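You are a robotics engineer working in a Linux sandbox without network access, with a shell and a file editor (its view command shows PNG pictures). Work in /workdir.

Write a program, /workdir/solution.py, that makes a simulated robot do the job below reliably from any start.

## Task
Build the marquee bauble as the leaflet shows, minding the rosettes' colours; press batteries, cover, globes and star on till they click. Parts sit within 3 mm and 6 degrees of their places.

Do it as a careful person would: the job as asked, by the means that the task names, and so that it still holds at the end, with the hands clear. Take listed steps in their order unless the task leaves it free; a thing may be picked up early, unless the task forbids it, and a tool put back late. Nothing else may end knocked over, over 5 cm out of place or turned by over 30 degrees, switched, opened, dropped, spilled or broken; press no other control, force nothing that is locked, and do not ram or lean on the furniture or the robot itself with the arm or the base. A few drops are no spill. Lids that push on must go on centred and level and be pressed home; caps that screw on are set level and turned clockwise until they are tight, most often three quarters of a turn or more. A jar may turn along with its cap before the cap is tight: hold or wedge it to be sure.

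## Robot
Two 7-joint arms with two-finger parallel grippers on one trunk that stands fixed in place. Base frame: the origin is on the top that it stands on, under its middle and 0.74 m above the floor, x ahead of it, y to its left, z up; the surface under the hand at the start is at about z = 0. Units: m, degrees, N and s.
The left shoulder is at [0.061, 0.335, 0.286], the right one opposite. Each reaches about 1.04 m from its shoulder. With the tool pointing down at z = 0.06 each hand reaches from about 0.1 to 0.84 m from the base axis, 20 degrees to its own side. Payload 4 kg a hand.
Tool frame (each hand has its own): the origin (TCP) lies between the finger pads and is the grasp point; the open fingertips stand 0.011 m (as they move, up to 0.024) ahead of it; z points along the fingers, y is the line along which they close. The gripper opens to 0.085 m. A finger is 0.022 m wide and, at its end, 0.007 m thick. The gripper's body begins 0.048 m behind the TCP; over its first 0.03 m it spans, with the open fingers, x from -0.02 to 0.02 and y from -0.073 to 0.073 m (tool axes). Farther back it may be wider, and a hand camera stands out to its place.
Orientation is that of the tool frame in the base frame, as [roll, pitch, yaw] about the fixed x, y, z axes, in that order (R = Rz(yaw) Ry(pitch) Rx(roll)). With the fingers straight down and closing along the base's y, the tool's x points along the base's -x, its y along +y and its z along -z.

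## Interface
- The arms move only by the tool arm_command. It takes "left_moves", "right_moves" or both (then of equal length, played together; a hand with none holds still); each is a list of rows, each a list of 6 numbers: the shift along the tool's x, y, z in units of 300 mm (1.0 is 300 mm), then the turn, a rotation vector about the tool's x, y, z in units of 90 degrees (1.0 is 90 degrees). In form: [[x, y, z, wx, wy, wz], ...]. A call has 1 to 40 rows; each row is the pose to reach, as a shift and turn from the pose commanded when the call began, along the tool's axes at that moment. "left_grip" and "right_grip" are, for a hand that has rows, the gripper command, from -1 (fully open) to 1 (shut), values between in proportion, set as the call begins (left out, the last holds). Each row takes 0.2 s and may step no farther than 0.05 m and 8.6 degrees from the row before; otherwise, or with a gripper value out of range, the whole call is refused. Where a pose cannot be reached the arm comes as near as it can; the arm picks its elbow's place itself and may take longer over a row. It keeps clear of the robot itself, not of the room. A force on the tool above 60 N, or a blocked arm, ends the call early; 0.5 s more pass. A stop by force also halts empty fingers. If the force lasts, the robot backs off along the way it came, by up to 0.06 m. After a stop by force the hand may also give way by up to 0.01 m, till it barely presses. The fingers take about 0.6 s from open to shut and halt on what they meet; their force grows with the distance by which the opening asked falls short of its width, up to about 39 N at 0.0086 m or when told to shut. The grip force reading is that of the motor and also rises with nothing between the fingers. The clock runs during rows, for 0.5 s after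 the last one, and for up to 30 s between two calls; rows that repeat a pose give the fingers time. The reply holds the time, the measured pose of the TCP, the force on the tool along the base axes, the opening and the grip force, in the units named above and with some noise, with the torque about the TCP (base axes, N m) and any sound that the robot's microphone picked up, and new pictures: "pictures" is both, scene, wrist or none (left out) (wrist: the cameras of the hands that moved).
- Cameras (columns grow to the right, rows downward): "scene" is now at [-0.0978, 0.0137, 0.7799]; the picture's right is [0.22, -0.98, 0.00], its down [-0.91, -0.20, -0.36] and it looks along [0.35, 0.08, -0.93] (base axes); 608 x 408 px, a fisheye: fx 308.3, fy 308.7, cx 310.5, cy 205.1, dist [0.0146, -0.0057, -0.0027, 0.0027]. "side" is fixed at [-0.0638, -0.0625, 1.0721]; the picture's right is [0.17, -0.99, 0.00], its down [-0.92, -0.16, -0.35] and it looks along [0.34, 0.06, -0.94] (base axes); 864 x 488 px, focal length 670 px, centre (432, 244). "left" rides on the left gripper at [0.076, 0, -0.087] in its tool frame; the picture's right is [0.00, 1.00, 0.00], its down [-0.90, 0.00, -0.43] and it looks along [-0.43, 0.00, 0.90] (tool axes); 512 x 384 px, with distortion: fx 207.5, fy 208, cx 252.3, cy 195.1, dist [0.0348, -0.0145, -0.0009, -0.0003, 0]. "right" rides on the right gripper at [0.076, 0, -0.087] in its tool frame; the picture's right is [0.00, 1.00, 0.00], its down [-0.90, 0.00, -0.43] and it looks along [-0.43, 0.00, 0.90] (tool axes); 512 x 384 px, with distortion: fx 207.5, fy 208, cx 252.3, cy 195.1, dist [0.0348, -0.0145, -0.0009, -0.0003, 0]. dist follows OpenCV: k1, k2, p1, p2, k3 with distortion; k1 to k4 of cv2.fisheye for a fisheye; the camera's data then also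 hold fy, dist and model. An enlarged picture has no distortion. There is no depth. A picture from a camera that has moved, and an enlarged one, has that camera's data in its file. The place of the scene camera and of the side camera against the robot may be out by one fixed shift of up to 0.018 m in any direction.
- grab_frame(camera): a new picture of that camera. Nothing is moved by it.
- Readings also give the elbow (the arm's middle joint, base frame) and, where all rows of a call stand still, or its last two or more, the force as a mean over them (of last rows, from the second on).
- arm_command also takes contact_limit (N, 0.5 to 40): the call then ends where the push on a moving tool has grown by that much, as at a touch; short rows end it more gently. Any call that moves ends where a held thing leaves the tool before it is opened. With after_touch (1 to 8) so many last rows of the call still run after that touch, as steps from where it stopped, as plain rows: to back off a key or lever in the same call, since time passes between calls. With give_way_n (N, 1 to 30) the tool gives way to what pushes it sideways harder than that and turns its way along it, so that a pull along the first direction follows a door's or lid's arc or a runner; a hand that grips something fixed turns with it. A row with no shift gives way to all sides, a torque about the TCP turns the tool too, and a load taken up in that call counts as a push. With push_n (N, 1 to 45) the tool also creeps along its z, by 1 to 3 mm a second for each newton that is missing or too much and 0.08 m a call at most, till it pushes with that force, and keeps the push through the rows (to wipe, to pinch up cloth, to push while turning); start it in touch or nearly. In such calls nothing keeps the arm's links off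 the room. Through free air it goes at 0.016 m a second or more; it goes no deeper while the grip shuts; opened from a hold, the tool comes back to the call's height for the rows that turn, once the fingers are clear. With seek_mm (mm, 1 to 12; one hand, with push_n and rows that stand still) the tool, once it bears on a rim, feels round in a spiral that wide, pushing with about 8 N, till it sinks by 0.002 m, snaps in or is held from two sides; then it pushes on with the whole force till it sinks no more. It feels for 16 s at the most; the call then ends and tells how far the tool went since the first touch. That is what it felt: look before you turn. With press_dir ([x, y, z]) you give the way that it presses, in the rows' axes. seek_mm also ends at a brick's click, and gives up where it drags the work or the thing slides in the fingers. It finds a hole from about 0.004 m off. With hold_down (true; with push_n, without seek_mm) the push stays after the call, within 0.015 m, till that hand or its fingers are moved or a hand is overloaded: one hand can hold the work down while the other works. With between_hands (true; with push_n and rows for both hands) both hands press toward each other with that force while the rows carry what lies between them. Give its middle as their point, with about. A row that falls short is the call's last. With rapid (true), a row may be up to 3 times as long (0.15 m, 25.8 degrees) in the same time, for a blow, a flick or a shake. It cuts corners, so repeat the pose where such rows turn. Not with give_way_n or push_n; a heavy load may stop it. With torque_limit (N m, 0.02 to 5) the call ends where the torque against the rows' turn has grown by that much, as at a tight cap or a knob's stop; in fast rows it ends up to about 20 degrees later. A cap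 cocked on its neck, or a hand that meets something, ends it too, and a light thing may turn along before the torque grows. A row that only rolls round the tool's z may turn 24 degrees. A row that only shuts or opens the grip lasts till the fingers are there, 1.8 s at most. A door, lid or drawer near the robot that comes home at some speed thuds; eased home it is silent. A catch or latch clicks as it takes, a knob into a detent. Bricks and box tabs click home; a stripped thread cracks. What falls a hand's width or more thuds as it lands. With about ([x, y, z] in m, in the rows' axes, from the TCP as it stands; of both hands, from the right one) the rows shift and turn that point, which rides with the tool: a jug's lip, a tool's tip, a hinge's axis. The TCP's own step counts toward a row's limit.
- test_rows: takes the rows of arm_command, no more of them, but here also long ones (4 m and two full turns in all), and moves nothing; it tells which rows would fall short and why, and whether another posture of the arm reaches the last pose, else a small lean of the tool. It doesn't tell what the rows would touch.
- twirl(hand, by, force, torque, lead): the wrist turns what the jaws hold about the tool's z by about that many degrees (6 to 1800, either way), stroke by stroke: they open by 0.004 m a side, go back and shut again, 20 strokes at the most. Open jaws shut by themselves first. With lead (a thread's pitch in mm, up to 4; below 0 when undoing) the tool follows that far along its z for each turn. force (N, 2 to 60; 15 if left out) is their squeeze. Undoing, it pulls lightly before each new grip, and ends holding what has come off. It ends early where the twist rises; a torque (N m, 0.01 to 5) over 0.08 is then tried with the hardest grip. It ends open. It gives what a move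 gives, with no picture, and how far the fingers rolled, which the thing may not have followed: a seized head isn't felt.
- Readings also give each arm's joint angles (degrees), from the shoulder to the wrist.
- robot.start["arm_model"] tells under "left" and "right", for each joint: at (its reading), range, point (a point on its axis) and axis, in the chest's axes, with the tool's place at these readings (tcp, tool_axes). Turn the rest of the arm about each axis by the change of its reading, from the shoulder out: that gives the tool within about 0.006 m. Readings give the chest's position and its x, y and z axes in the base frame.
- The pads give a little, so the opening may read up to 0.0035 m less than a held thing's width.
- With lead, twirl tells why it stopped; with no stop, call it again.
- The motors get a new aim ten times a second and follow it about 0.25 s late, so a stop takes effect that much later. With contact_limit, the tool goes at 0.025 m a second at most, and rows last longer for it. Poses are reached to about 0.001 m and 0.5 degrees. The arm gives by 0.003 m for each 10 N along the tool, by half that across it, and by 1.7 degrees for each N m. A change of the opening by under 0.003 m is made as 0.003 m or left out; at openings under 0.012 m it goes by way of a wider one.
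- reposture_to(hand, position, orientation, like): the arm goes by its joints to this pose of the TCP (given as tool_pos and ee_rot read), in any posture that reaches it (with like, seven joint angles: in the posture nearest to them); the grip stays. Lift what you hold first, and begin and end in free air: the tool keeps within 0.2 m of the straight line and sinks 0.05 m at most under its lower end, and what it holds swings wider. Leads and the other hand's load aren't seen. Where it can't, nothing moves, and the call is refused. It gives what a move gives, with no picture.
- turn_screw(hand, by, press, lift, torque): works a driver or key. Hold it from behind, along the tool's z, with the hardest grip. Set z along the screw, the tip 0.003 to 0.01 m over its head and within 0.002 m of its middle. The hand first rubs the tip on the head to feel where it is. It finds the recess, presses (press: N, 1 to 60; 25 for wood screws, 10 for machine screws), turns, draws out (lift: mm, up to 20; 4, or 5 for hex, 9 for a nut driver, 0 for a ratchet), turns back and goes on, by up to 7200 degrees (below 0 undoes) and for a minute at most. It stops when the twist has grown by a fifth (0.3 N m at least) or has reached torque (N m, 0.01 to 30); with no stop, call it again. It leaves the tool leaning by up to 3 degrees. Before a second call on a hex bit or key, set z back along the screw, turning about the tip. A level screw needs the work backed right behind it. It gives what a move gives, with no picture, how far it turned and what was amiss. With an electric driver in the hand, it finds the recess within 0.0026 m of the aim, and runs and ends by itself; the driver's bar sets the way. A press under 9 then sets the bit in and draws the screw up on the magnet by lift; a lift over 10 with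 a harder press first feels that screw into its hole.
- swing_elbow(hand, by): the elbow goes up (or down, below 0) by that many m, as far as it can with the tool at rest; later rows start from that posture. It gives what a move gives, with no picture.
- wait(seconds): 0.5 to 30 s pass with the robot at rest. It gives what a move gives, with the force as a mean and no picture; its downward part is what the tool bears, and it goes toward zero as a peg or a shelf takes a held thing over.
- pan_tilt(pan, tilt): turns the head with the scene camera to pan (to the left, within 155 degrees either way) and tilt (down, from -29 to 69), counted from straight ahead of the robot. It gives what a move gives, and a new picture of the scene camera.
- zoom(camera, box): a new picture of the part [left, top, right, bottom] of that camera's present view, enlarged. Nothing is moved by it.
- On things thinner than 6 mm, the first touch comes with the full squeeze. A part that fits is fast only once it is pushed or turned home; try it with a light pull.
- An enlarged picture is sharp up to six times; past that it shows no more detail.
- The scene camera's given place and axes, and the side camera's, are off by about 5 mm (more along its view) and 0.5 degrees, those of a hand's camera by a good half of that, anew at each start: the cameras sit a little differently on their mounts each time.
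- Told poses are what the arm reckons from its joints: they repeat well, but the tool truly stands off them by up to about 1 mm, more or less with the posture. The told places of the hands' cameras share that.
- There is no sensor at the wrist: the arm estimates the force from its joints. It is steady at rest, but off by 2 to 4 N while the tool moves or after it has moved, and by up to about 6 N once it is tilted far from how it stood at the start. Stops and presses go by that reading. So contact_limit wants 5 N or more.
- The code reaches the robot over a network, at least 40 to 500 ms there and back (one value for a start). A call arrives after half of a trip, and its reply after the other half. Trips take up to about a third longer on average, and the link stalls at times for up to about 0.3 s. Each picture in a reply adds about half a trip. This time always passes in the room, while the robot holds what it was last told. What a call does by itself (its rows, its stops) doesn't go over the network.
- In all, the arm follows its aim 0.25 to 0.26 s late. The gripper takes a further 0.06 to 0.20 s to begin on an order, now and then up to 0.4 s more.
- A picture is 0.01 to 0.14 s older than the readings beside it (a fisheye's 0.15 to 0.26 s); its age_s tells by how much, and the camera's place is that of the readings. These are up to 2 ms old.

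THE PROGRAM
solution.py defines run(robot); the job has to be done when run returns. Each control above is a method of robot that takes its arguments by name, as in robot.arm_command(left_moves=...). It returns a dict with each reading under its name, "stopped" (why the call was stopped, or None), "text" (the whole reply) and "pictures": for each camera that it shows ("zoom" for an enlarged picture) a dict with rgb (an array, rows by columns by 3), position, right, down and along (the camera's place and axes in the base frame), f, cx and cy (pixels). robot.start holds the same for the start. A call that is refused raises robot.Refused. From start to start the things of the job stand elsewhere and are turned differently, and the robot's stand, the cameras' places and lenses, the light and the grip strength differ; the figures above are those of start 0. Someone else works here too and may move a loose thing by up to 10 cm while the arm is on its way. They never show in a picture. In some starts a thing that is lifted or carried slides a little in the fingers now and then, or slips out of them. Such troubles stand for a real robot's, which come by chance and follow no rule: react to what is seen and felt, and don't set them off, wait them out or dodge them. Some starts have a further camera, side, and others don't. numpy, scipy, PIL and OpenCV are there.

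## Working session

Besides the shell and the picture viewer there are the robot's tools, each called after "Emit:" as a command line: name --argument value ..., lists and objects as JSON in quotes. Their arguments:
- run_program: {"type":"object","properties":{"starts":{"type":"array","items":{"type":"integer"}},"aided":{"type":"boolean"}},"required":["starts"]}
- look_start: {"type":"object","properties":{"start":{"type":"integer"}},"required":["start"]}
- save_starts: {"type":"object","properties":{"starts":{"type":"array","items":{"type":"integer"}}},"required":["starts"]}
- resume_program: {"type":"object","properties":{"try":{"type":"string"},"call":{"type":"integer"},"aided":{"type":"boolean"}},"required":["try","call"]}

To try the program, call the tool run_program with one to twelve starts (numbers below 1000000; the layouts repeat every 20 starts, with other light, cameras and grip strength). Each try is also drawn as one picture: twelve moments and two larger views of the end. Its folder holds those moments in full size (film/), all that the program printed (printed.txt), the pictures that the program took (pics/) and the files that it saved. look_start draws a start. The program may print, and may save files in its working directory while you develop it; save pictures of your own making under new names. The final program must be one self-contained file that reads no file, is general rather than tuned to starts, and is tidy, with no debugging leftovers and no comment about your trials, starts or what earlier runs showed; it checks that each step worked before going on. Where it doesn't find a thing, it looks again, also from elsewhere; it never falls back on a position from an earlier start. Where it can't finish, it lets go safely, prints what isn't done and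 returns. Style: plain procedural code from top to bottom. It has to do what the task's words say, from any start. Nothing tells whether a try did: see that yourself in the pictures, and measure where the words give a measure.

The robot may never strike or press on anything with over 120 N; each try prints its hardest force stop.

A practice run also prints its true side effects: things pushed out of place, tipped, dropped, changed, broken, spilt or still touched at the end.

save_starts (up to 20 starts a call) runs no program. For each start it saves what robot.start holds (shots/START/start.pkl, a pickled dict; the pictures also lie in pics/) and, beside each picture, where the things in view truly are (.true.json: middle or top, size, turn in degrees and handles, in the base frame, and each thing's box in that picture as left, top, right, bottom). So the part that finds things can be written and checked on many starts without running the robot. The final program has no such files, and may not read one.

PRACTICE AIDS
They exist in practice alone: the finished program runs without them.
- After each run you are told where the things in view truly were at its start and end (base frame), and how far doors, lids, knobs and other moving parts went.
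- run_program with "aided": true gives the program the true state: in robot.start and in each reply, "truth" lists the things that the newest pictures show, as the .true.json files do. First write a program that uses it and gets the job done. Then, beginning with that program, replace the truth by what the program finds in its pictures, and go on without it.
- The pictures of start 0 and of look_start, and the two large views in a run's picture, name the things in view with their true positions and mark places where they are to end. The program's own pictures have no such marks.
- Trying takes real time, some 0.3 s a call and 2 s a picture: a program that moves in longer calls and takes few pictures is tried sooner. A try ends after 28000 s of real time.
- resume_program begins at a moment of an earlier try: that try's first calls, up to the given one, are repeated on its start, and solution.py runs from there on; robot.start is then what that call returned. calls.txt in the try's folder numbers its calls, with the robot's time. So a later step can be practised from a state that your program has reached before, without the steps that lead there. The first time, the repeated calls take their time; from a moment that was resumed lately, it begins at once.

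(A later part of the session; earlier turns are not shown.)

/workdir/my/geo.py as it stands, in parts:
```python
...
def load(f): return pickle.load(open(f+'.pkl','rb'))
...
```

```bash
cd /workdir; ls my my/src runs | head -80; cat my/src/a_head.py my/src/b_geom.py
```

```text
my:
base.py
cal0.py
cal0_left.npy
cal0_right.npy
collect.py
geo.py
m1.png
m1.py
m2.png
m2.py
m3.png
m3.py
m4.py
mont.py
src
t1.png
t2.png
t3.png
tile.py

my/src:
a_head.py
b_geom.py
c_motion.py
d_camera.py

runs:
002_start0
003_start0
004_start0
005_start0
006_start0
007_start0
008_start0
008_start1
009_start0
009_start10
009_start12
009_start15
009_start16
009_start17
009_start2
009_start4
009_start5
009_start7
"""Builds the marquee bauble: batteries, cover, insert, rosettes, globes and star, in the leaflet's order."""
import cv2
import numpy as np
from scipy.ndimage import map_coordinates
from scipy.optimize import least_squares
from scipy.spatial.transform import Rotation

MM = 0.001
UP = np.array([0.0, 0.0, 1.0])
HANDS = ("left", "right")

# The robot.
SHOULDER = {"left": np.array([0.061, 0.335, 0.286]), "right": np.array([0.061, -0.335, 0.286])}
SIDE = {"left": 1, "right": -1}
WRIST_BEHIND_TCP = 0.31
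WRIST_REACH = (0.248, 0.715)
CAMERA_IN_TOOL = np.array([0.076, 0.0, -0.0865])
CAMERA_AXES_IN_TOOL = np.array([[0.0, -0.903, -0.43], [1.0, 0.0, 0.0], [0.0, -0.43, 0.903]])
FULL_OPENING = 0.085

# What the program knows at the moment; filled in as it goes.
aim = {}        # hand -> commanded pose of the TCP
latest = {}     # the newest readings
lens = {}       # camera -> correction of its told place and axes
plains = {}     # camera -> its newest plain picture


# ---------------------------------------------------------------- geometry

def unit(vector):
    return vector / np.linalg.norm(vector, axis=-1, keepdims=True)


def wrap(angle, period=360.0):
    return (angle + period / 2) % period - period / 2


def heading(vector):
    return np.degrees(np.arctan2(vector[1], vector[0]))


def level(angle):
    """The level unit vector with that heading."""
    return np.array([np.cos(np.radians(angle)), np.sin(np.radians(angle)), 0.0])


def turn(vector):
    """The rotation matrix of a rotation vector in degrees."""
    return Rotation.from_rotvec(vector, degrees=True).as_matrix()


def turn_vector(matrix):
    return Rotation.from_matrix(matrix).as_rotvec(degrees=True)


def frame(position, axes=None):
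    """A pose as a 4 x 4 matrix."""
    pose = np.eye(4)
    pose[:3, 3] = position
    if axes is not None:
        pose[:3, :3] = axes
    return pose


def apply(pose, points):
    return np.asarray(points) @ pose[:3, :3].T + pose[:3, 3]


def shifted(pose, shift):
    return frame(shift) @ pose


def leaning(lean):
    """The rotation that tips the vertical towards the level vector lean, by its length in degrees."""
    return turn([-lean[1], lean[0], 0.0])


def lean_of(axis):
    """The lean that tips the vertical onto this axis."""
    sine = np.hypot(axis[0], axis[1])
    return axis[:2] / max(sine, 1e-9) * np.degrees(np.arctan2(sine, axis[2]))


def tool_axes(yaw, lean=(0.0, 0.0)):
    """Fingers down, the camera on the side that yaw points to, the wrist leaning towards lean."""
    return leaning(lean) @ np.column_stack([level(yaw), level(yaw - 90), -UP])


def yaw_and_lean(pose):
    lean = lean_of(-pose[:3, 2])
    return heading(leaning(lean).T @ pose[:3, 0]), lean


def wrist_of(pose):
    return pose[:3, 3] - WRIST_BEHIND_TCP * pose[:3, 2]


def fingertip(opening):
    """How far the fingertips stand ahead of the TCP."""
    return np.interp(opening, [0, 0.015, 0.027, 0.042, 0.06, 0.085], [24, 24, 23.5, 22, 19, 11]) * MM
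```

```bash
cd /workdir; cat my/src/c_motion.py my/src/d_camera.py my/collect.py; cat my/geo.py my/tile.py
```

```text
# ---------------------------------------------------------------- moving

def measured(hand):
    axes = Rotation.from_euler("xyz", latest[hand + "_ee_rot"], degrees=True).as_matrix()
    return frame(latest[hand + "_tool_pos"], axes)


def opening(hand):
    return latest[hand + "_opening"]


def twist(hand, pose):
    """About what the last joint reads at this pose."""
    bearing = heading(wrist_of(pose) - SHOULDER[hand])
    return wrap(SIDE[hand] * (bearing - yaw_and_lean(pose)[0]) - 20)


def within_reach(hand, pose):
    return WRIST_REACH[0] <= np.linalg.norm(wrist_of(pose) - SHOULDER[hand]) <= WRIST_REACH[1]


def leaned_into_reach(hand, point, yaw, ahead):
    """The most upright pose within reach that has the point so far ahead of the TCP."""
    outward = unit((point - SHOULDER[hand])[:2])
    for angle in sorted(range(-40, 41), key=abs):
        axes = tool_axes(yaw, outward * angle)
        pose = frame(point - ahead * axes[:, 2], axes)
        if within_reach(hand, pose):
            return pose
    return None


def stretch(start, goal, step, sweep, extra_turn=0.0):
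    """Poses from start to goal, at most step apart and turning by at most sweep."""
    yaw, lean = yaw_and_lean(start)
    goal_yaw, goal_lean = yaw_and_lean(goal)
    yaw_change = wrap(goal_yaw - yaw) + extra_turn
    shift = goal[:3, 3] - start[:3, 3]
    angle = abs(yaw_change) + np.linalg.norm(goal_lean - lean)
    count = int(max(1, np.ceil(np.linalg.norm(shift) / step), np.ceil(angle / sweep)))
    return [frame(start[:3, 3] + part * shift, tool_axes(yaw + part * yaw_change, lean + part * (goal_lean - lean)))
            for part in np.arange(1, count + 1) / count]


def route(hand, goal):
    """A way through free air that keeps the wrist off the shoulder and its last joint off the stops."""
    start = aim[hand]
    now = latest[hand + "_joint angles"][6]
    bearings = [heading(wrist_of(pose) - SHOULDER[hand]) for pose in (start, goal)]
    yaw_change = wrap(yaw_and_lean(goal)[0] - yaw_and_lean(start)[0])
    then = now + wrap(twist(hand, start) - now) + SIDE[hand] * (wrap(bearings[1] - bearings[0]) - yaw_change)
    poses = stretch(start, goal, 0.05, 15.0, SIDE[hand] * (then - wrap(then)))
    for pose in poses[:-1]:
        gap = wrist_of(pose) - SHOULDER[hand]
        least = np.sqrt(max(WRIST_REACH[0] ** 2 - gap[2] ** 2, 0.0))
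        pose[:2, 3] += unit(gap[:2]) * max(0.0, least - np.linalg.norm(gap[:2]))
    return poses


def as_rows(start, poses):
    rows, before = [], np.zeros(3)
    for pose in poses:
        step = np.linalg.inv(start) @ pose
        vector = turn_vector(step[:3, :3])
        other = vector - 360 * vector / max(np.linalg.norm(vector), 1e-9)
        before = other if np.linalg.norm(other - before) < np.linalg.norm(vector - before) - 90 else vector
        rows.append([float(value) for value in np.concatenate([step[:3, 3] / 0.3, before / 90])])
    return rows


def can_follow(robot, hand, poses):
    sparse = poses[::-1][::1 + len(poses) // 40][::-1]
    return "fall short" not in robot.test_rows(**{hand + "_moves": as_rows(aim[hand], sparse)})["text"]


def play(robot, hand, poses, width=None, **options):
    """One arm_command through these poses; keeps track of the commanded pose."""
    start, goal = aim[hand], poses[-1]
    if width is not None:
        options[hand + "_grip"] = float(np.clip(1 - 2 * width / FULL_OPENING, -1, 1))
    reply = robot.arm_command(**{hand + "_moves": as_rows(start, poses)}, **options)
    latest.update(reply)
    now = measured(hand)
    way = goal[:3, 3] - start[:3, 3]
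    if reply["stopped"] and "row's line" in reply["stopped"] and np.linalg.norm(way) > MM:
        aim[hand] = frame(start[:3, 3] + unit(way) * ((now - start)[:3, 3] @ unit(way)), goal[:3, :3])
    elif reply["stopped"]:
        aim[hand] = now
    else:
        aim[hand] = goal
    return reply


def off_by(hand, pose):
    """How far the tool stands from a pose, in metres and degrees."""
    gap = np.linalg.inv(pose) @ measured(hand)
    return np.linalg.norm(gap[:3, 3]), np.linalg.norm(turn_vector(gap[:3, :3]))


def follow(robot, hand, poses, width=None, **options):
    """Plays a way of any length and comes to rest; False if the tool did not get there."""
    poses = poses + poses[-1:]
    while poses:
        turned = np.cumsum([np.linalg.norm(turn_vector(a[:3, :3].T @ b[:3, :3]))
                            for a, b in zip([aim[hand]] + poses, poses)])
        count = min(40, np.searchsorted(turned, 170.0))
        if play(robot, hand, poses[:count], width, **options)["stopped"]:
            return False
        poses = poses[count:]
    distance, angle = off_by(hand, aim[hand])
    if distance > 2 * MM or angle > 1.2:
        aim[hand] = measured(hand)
        return False
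    return True


def move(robot, hand, goal, width=None, step=0.03):
    """Goes straight to a pose nearby."""
    return any(follow(robot, hand, stretch(aim[hand], goal, step, 8.0), width) for _ in range(2))


def travel(robot, hand, goal, width=None):
    """Goes to a pose in free air, by the joints if there is no smooth way."""
    for _ in range(2):
        if follow(robot, hand, route(hand, goal), width, rapid=True):
            return True
    angles = Rotation.from_matrix(goal[:3, :3]).as_euler("xyz", degrees=True)
    try:
        latest.update(robot.reposture_to(hand=hand, position=goal[:3, 3].tolist(), orientation=angles.tolist()))
    except robot.Refused:
        return False
    aim[hand] = measured(hand)
    return off_by(hand, goal)[0] < 5 * MM


def set_grip(robot, hand, width):
    play(robot, hand, [aim[hand]], width)


def parking(hand):
    return frame([0.33, SIDE[hand] * 0.50, 0.30], tool_axes(-SIDE[hand] * 90))


# ---------------------------------------------------------------- pictures

def camera_axes(picture):
    left, _, right = np.linalg.svd(np.column_stack([picture["right"], picture["down"], picture["along"]]))
    return left @ right


def plain_pixels(picture, camera_pose, points):
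    """Where points lie in a camera's plain picture, well enough to aim a zoom."""
    x, y, z = apply(np.linalg.inv(camera_pose), points).T
    radius = np.maximum(np.hypot(x, y), 1e-9)
    angle = np.arctan2(radius, z)
    bent = angle if picture.get("model") == "fisheye" else np.tan(np.minimum(angle, 1.2))
    return picture["f"] * np.column_stack([x, y]) * (bent / radius)[:, None] + [picture["cx"], picture["cy"]]


def zoom_on(robot, camera, points, margin):
    """An enlarged picture that shows these points with a margin around them."""
    plain = plains[camera]
    if camera in HANDS:
        camera_pose = measured(camera) @ frame(CAMERA_IN_TOOL, CAMERA_AXES_IN_TOOL)
    else:
        camera_pose = frame(plain["position"], camera_axes(plain))
    points = np.atleast_2d(points)
    pixels = plain_pixels(plain, camera_pose, points)
    size = np.array(plain["rgb"].shape[1::-1], float)
    half = np.ptp(pixels, axis=0) / 2 + plain["f"] * margin / np.linalg.norm(points.mean(0) - camera_pose[:3, 3])
    shape = size if camera in HANDS else np.full(2, size[0])
    half = np.minimum(shape * max(np.max(half / shape), 1 / 12), size / 2)
    middle = np.clip((pixels.min(0) + pixels.max(0)) / 2, half, size - half)
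    box = [int(round(value)) for value in np.concatenate([middle - half, middle + half])]
    picture = robot.zoom(camera=camera, box=box)["pictures"]["zoom"]
    return dict(picture, camera=camera, tool=measured(camera) if camera in HANDS else None,
                opening=opening(camera) if camera in HANDS else None)


def turn_head(robot, pan, tilt):
    reply = robot.pan_tilt(pan=pan, tilt=tilt)
    latest.update(reply)
    plains["scene"] = reply["pictures"]["scene"]


def looking_at(point, distance, yaw, lean=(0.0, 0.0)):
    """The tool's pose that has the point in the middle of its camera's picture."""
    axes = tool_axes(yaw, lean)
    return frame(point - axes @ (CAMERA_IN_TOOL + distance * CAMERA_AXES_IN_TOOL[:, 2]), axes)
import pickle
def run(robot):
    latest.update(robot.start); plains.update(robot.start['pictures'])
    D={}
    for h in HANDS: aim[h]=measured(h)
    for h in HANDS: travel(robot,h,parking(h))
    turn_head(robot,0,62); D['plain']=plains['scene']
    truth=latest['truth']
    if isinstance(truth,dict): truth=truth['things']
    D['truth']=truth
    ty=np.mean([t['centre'][1] for t in truth if t['name']=='paper rosette'])+0.2508
    for i,y in enumerate((0.36,0,-0.36)):
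        D[f'tile{i}']=zoom_on(robot,'scene',[[x,y+dy,0.01] for x in (0.06,0.64) for dy in (-0.22,0.22)],0.02)
    D['leaf']=zoom_on(robot,'scene',[[0.60,ty-0.07,0.08]],0.15)
    T=np.array([0.353,ty,0.025]); ring=[T+0.06*level(30+60*k) for k in range(6)]
    def hover(h,t,name,margin,yaw):
        P=np.array(t['centre']); pose=leaned_into_reach(h,P,yaw,0.10)
        if pose is None or not can_follow(robot,h,route(h,pose)): print('no reach',name,P); return
        if not travel(robot,h,pose,0.06): print('travel failed',name)
        D[name]=zoom_on(robot,h,P,margin); D[name]['truth']=t; D[name]['q']=latest[h+'_joint angles']
    for h in HANDS:
        s=-SIDE[h]
        for i,(yaw,lean) in enumerate(((180,(0,0)),(100,20*level(s*-80)[:2]),(20,(0,0)))):
            if not travel(robot,h,looking_at(T,0.21,s*yaw,lean),0.085): print('cal travel',h,i)
            D[f'cal_{h}{i}']=zoom_on(robot,h,ring,0.02); D[f'cal_{h}{i}']['q']=latest[h+'_joint angles']
        if h=='left':
            hover(h,dict(centre=[0.478,ty,0.025]),'box',0.05,-90)
            hover(h,dict(centre=[0.44,ty+0.14,0.02]),'cover',0.08,-170)
            for t in truth:
                if t['name']=='plaid insert': hover(h,t,'insert',0.10,-120)
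            for i,t in enumerate([t for t in truth if t['name']=='battery']): hover(h,t,f'bat{i}',0.04,-90)
            for t in truth:
                if t['name']=='glitter star': hover(h,t,'star',0.045,-40)
        else:
            for i,t in enumerate([t for t in truth if t['name']=='paper rosette'][:3]): hover(h,t,f'ros{i}',0.04,90)
            for i,t in enumerate([t for t in truth if t['name']=='light globe']): hover(h,t,f'globe{i}',0.04,90)
        if h=='left': travel(robot,h,parking(h))
    pickle.dump(D,open('data.pkl','wb'))
import numpy as np, cv2, pickle
from scipy.spatial.transform import Rotation as Rot
from scipy.optimize import least_squares
from scipy.ndimage import map_coordinates, gaussian_filter
def load(f): return pickle.load(open(f+'.pkl','rb'))
def axes(p):
    A=np.array([p['right'],p['down'],p['along']]).T
    U,_,V=np.linalg.svd(A); return U@V
def corr(p,c):
    A=axes(p); q=dict(p); q['position']=p['position']+A@c[:3]; B=A@Rot.from_rotvec(c[3:6]).as_matrix()
    q['right'],q['down'],q['along']=B.T
    if len(c)>6: q['f']=p['f']*(1+c[6])
    return q
def proj(p,P):
    v=(np.asarray(P)-p['position'])@axes(p)
    return v[...,:2]/v[...,2:]*p['f']+[p['cx'],p['cy']]
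def ray(p,uv):
    uv=np.asarray(uv,float); d=np.concatenate([(uv-[p['cx'],p['cy']])/p['f'],np.ones(uv.shape[:-1]+(1,))],-1)@axes(p).T
    return d/np.linalg.norm(d,axis=-1,keepdims=True)
def onplane(p,uv,z):
    d=ray(p,uv); return p['position']+d*((z-p['position'][2])/d[...,2:])
def ortho(p,z,x,y,half,res):
    g=np.arange(-half,half,res)
    X,Y=np.meshgrid(x-g,y-g,indexing='ij')
    uv=proj(p,np.stack([X,Y,X*0+z],-1)).astype(np.float32)
    return cv2.remap(p['rgb'],uv[...,0],uv[...,1],cv2.INTER_CUBIC)
def tri(obs):
    M=np.zeros((3,3)); b=np.zeros(3)
    for p,uv in obs:
        d=ray(p,uv); N=np.eye(3)-np.outer(d,d); M+=N; b+=N@p['position']
    P=np.linalg.solve(M,b); return P,[np.round(proj(p,P)-uv,1) for p,uv in obs]
def ridge_pts(p):
    im=p['rgb'].astype(np.float32); g=im.mean(2); s=max(1.0,p['f']/np.linalg.norm(p['position'][2])*0.0004)
    b=gaussian_filter(g,s); gy,gx=np.gradient(b); gyy,gyx=np.gradient(gy); gxy,gxx=np.gradient(gx)
    l=(gxx+gyy)/2-np.sqrt(((gxx-gyy)/2)**2+gxy**2); th=0.5*np.arctan2(2*gxy,gxx-gyy)+np.pi/2
    nx,ny=np.cos(th),np.sin(th); t=-(gx*nx+gy*ny)/np.minimum(l,-1e-6)
    sm=gaussian_filter(im,(3*s,3*s,0)); sat=(sm.max(2)-sm.min(2))/(sm.max(2)+1)
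    bad=cv2.dilate(((sat>0.3)|(b>200)|(b<45)).astype(np.uint8),np.ones((int(6*s)|1,)*2))
    m=(l*s*s<-1.5)&(abs(t)<0.5)&(bad==0); m[:4]=m[-4:]=0; m[:,:4]=m[:,-4:]=0
    v,u=np.nonzero(m); return np.c_[u+t[m]*nx[m],v+t[m]*ny[m]]
import cv2, numpy as np, sys
out=sys.argv[1]; n=int(sys.argv[2]); fs=sys.argv[3:]
rot = False
ims=[]
for f in fs:
    if f=='rot': rot=True; continue
    im=cv2.imread(f)
    if rot: im=im[::-1,::-1].copy()
    cv2.putText(im,f.split('/')[-1][:-4],(5,15),0,0.5,(0,0,255),1)
    ims.append(im)
h=max(i.shape[0] for i in ims); w=max(i.shape[1] for i in ims)
ims=[np.pad(i,((0,h-i.shape[0]),(0,w-i.shape[1]),(0,0))) for i in ims]
while len(ims)%n: ims.append(ims[0]*0)
cv2.imwrite(out,np.vstack([np.hstack(ims[i:i+n]) for i in range(0,len(ims),n)]))
```

```bash
cd /workdir; cat > my/v1.py <<'E'
import sys; sys.path.insert(0,'my')
from geo import *
S=[0,2,4,5,7,10,12,15,16,17]
ims=[]
for s in S:
    D=load(f'runs/009_start{s}/data')
    if s==0: print({k:(v['rgb'].shape,round(v['f'])) for k,v in D.items() if isinstance(v,dict)})
    ims.append(cv2.resize(D['leaf']['rgb'],(480,480)))
while len(ims)%4: ims.append(ims[0]*0)
cv2.imwrite('my/t1.png',np.vstack([np.hstack(ims[i:i+4]) for i in range(0,len(ims),4)])[...,::-1])
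E
python3 my/v1.py
```

```text
{'plain': ((408, 608, 3), 308), 'tile0': ((608, 608, 3), 792), 'tile1': ((608, 608, 3), 950), 'tile2': ((608, 608, 3), 792), 'leaf': ((608, 608, 3), 1640), 'cal_left0': ((384, 512, 3), 603), 'cal_left1': ((384, 512, 3), 514), 'cal_left2': ((384, 512, 3), 546), 'box': ((384, 512, 3), 773), 'cover': ((384, 512, 3), 489), 'insert': ((384, 512, 3), 391), 'bat0': ((384, 512, 3), 968), 'bat1': ((384, 512, 3), 964), 'star': ((384, 512, 3), 860), 'cal_right0': ((384, 512, 3), 600), 'cal_right1': ((384, 512, 3), 514), 'cal_right2': ((384, 512, 3), 546), 'ros0': ((384, 512, 3), 968), 'ros1': ((384, 512, 3), 968), 'ros2': ((384, 512, 3), 964), 'globe0': ((384, 512, 3), 968), 'globe1': ((384, 512, 3), 968), 'globe2': ((384, 512, 3), 964), 'globe3': ((384, 512, 3), 964), 'globe4': ((384, 512, 3), 964), 'globe5': ((384, 512, 3), 964)}
```

View /workdir/my/t1.png

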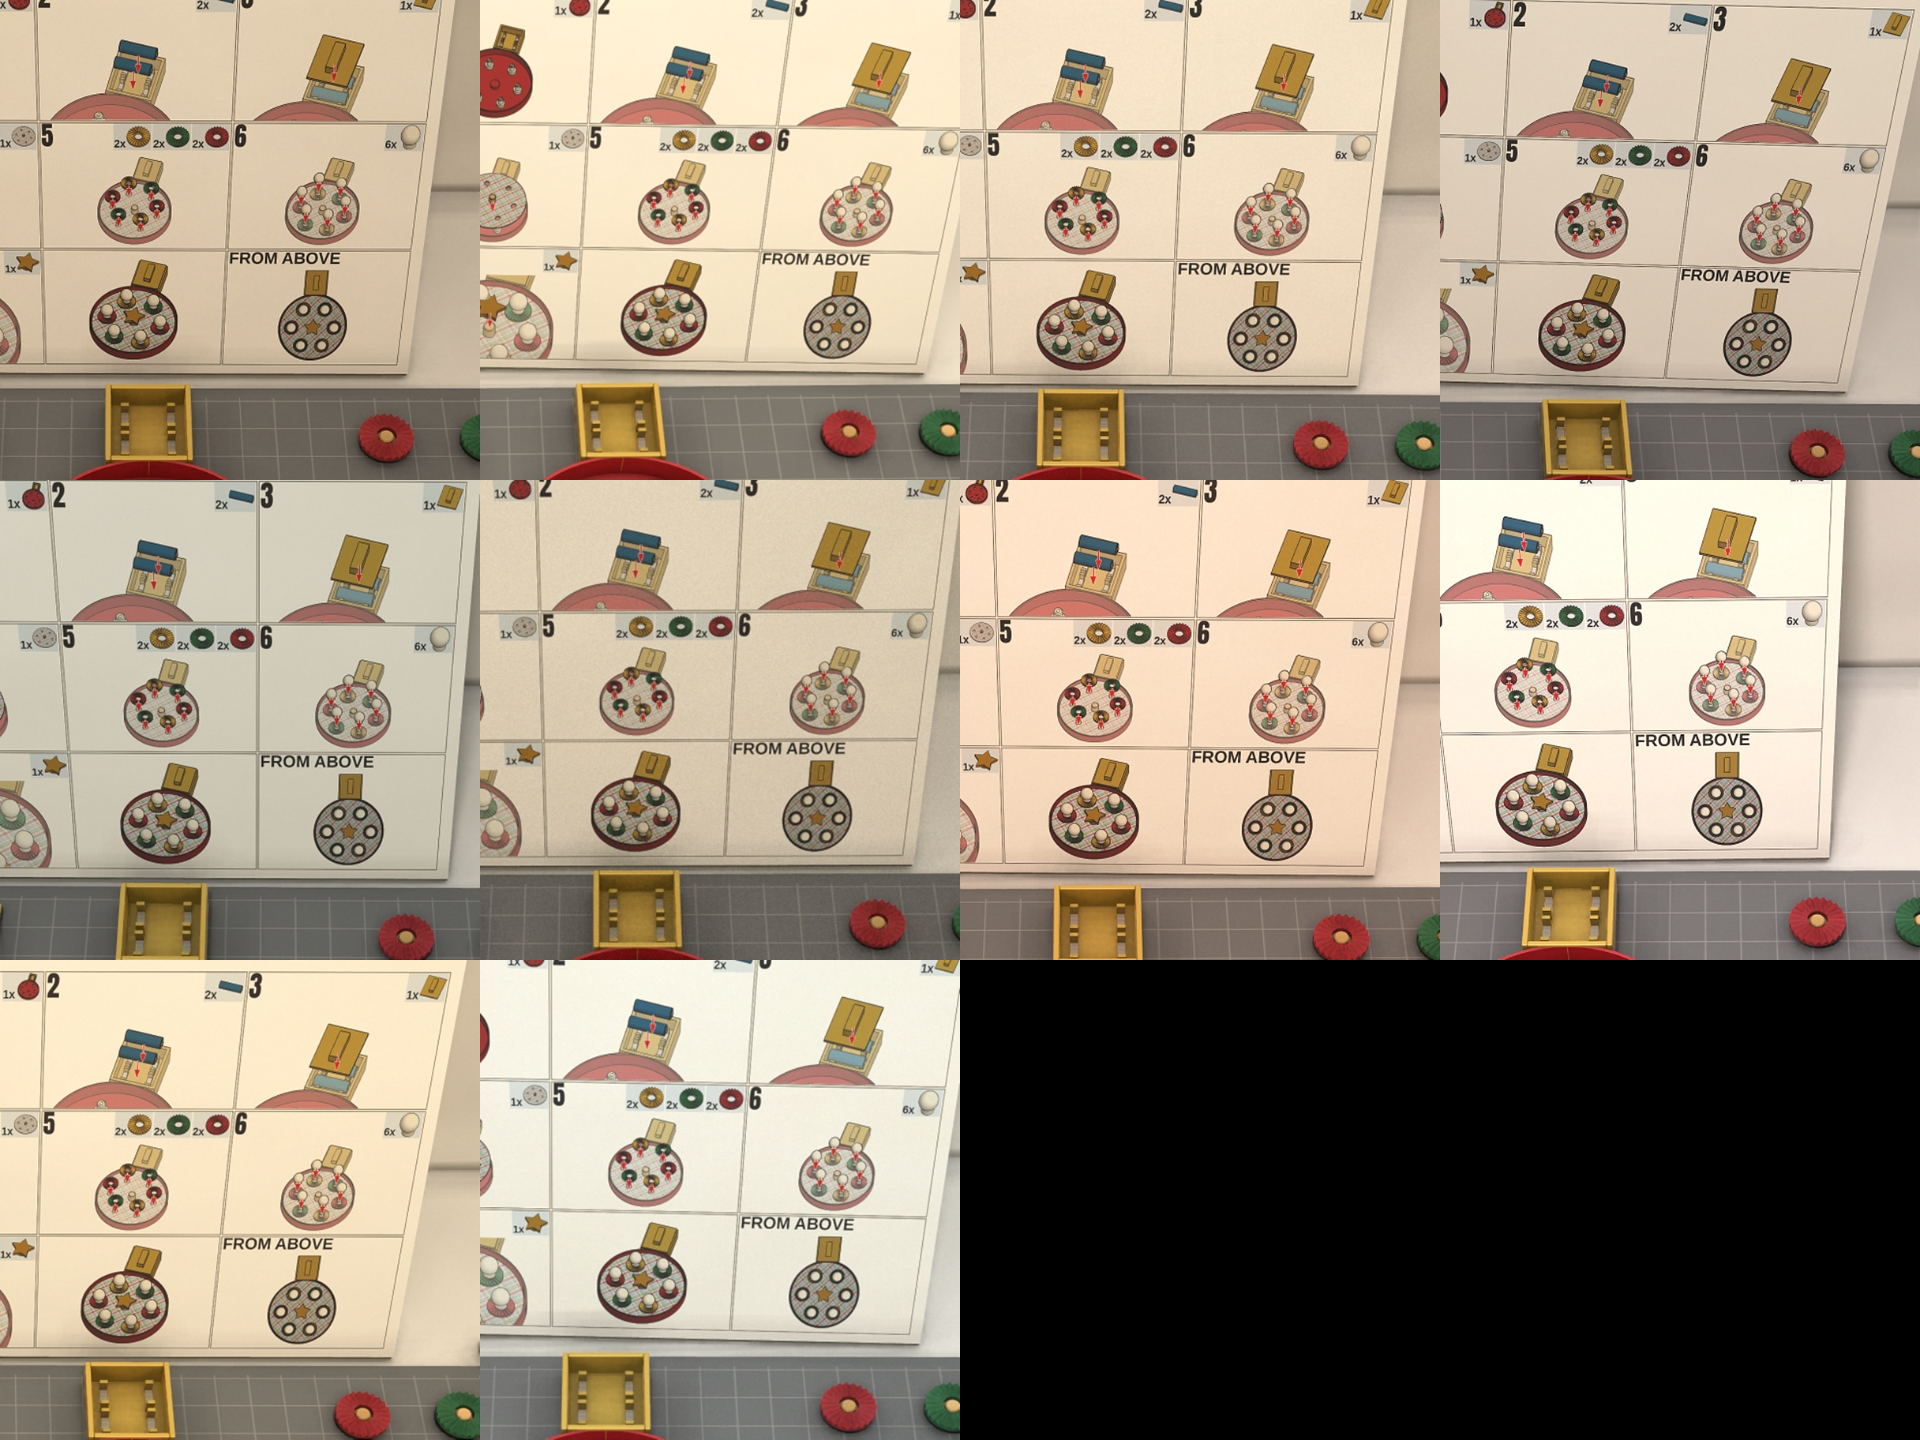

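```bash
cd /workdir; cat > my/v2.py <<'E'
import sys; sys.path.insert(0,'my')
from geo import *
S=[int(a) for a in sys.argv[1:]]
rows=[]
for s in S:
    D=load(f'runs/009_start{s}/data')
    rows.append(np.hstack([D[f'tile{i}']['rgb'] for i in range(3)]))
cv2.imwrite('my/t1.png',np.vstack(rows)[...,::-1])
E
python3 my/v2.py 2 7 15
```

```text
(no output)
```

View /workdir/my/t1.png

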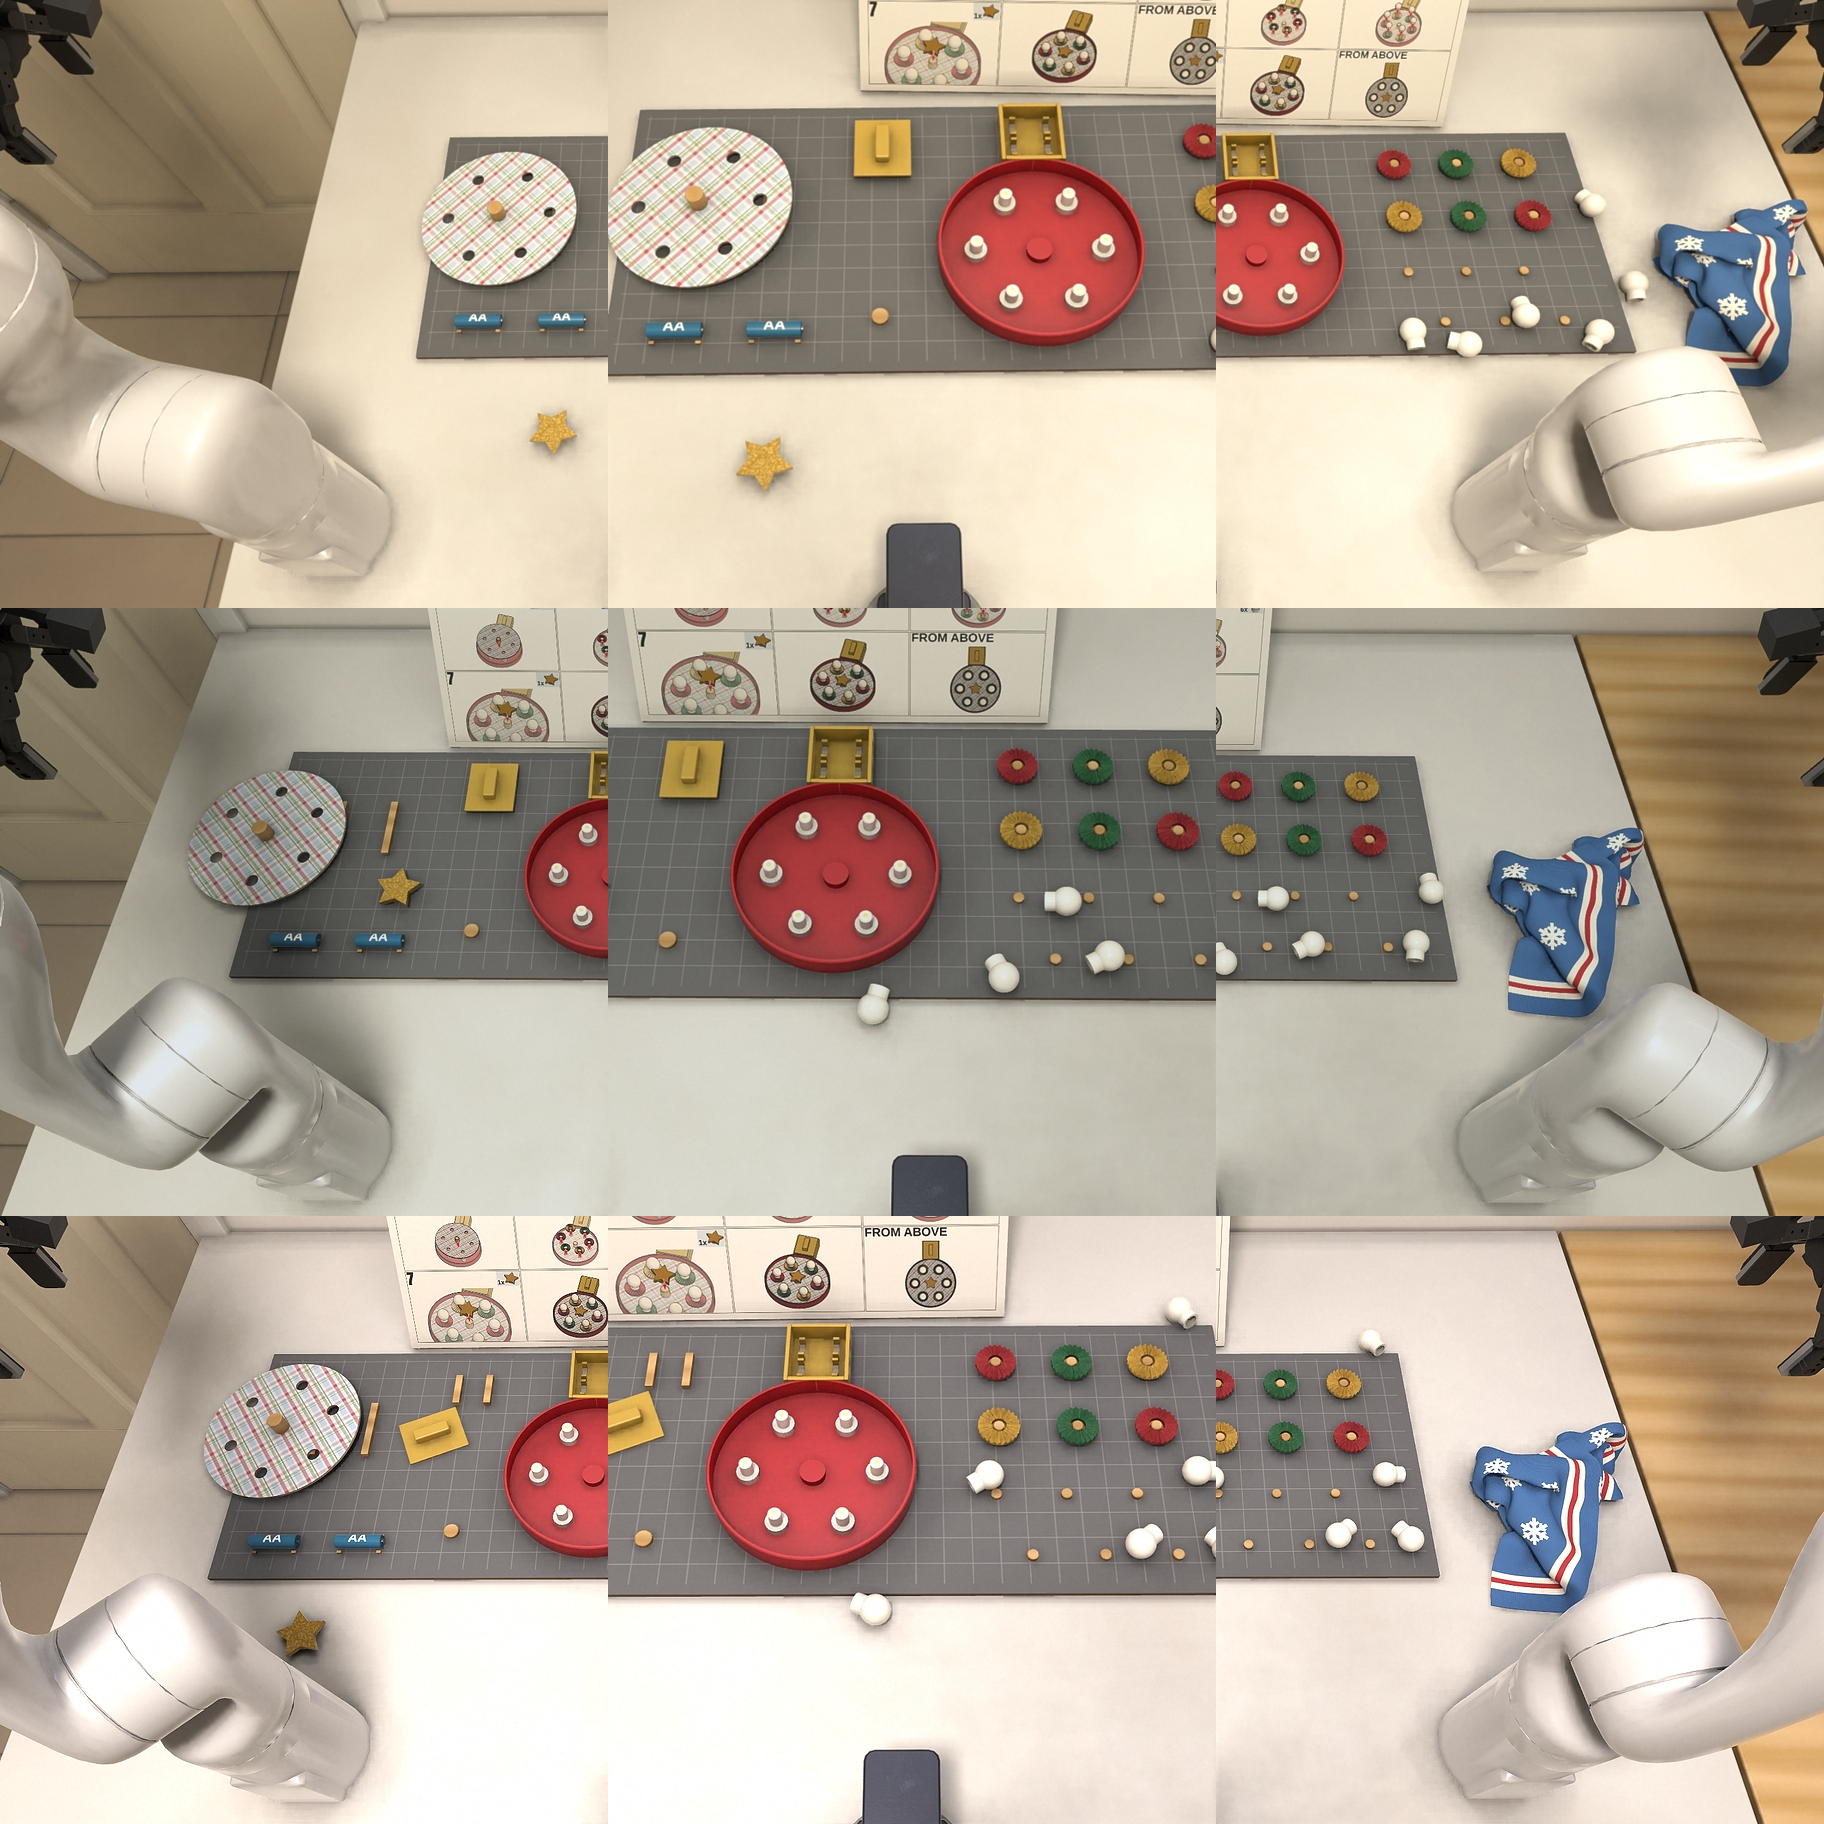

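```bash
cd /workdir; cat > my/v3.py <<'E'
import sys; sys.path.insert(0,'my')
from geo import *
S=[0,2,4,5,7,10,12,15,16,17]
keys=sys.argv[2:]; sc=float(sys.argv[1])
ims=[]
for s in S:
    D=load(f'runs/009_start{s}/data')
    for k in keys:
        im=D[k]['rgb'] if k in D else np.zeros((384,512,3),np.uint8)
        if 'globe' in k: im=im[64:320,128:384]
        im=cv2.resize(im,None,fx=sc,fy=sc,interpolation=cv2.INTER_AREA).copy(); cv2.putText(im,f'{s} {k}',(3,12),0,0.4,(255,0,0),1); ims.append(im)
n=1800//ims[0].shape[1]
while len(ims)%n: ims.append(ims[0]*0)
cv2.imwrite('my/t1.png',np.vstack([np.hstack(ims[i:i+n]) for i in range(0,len(ims),n)])[...,::-1])
E
python3 my/v3.py 0.7 globe0 globe1 globe2 globe3 globe4 globe5
```

```text
(no output)
```

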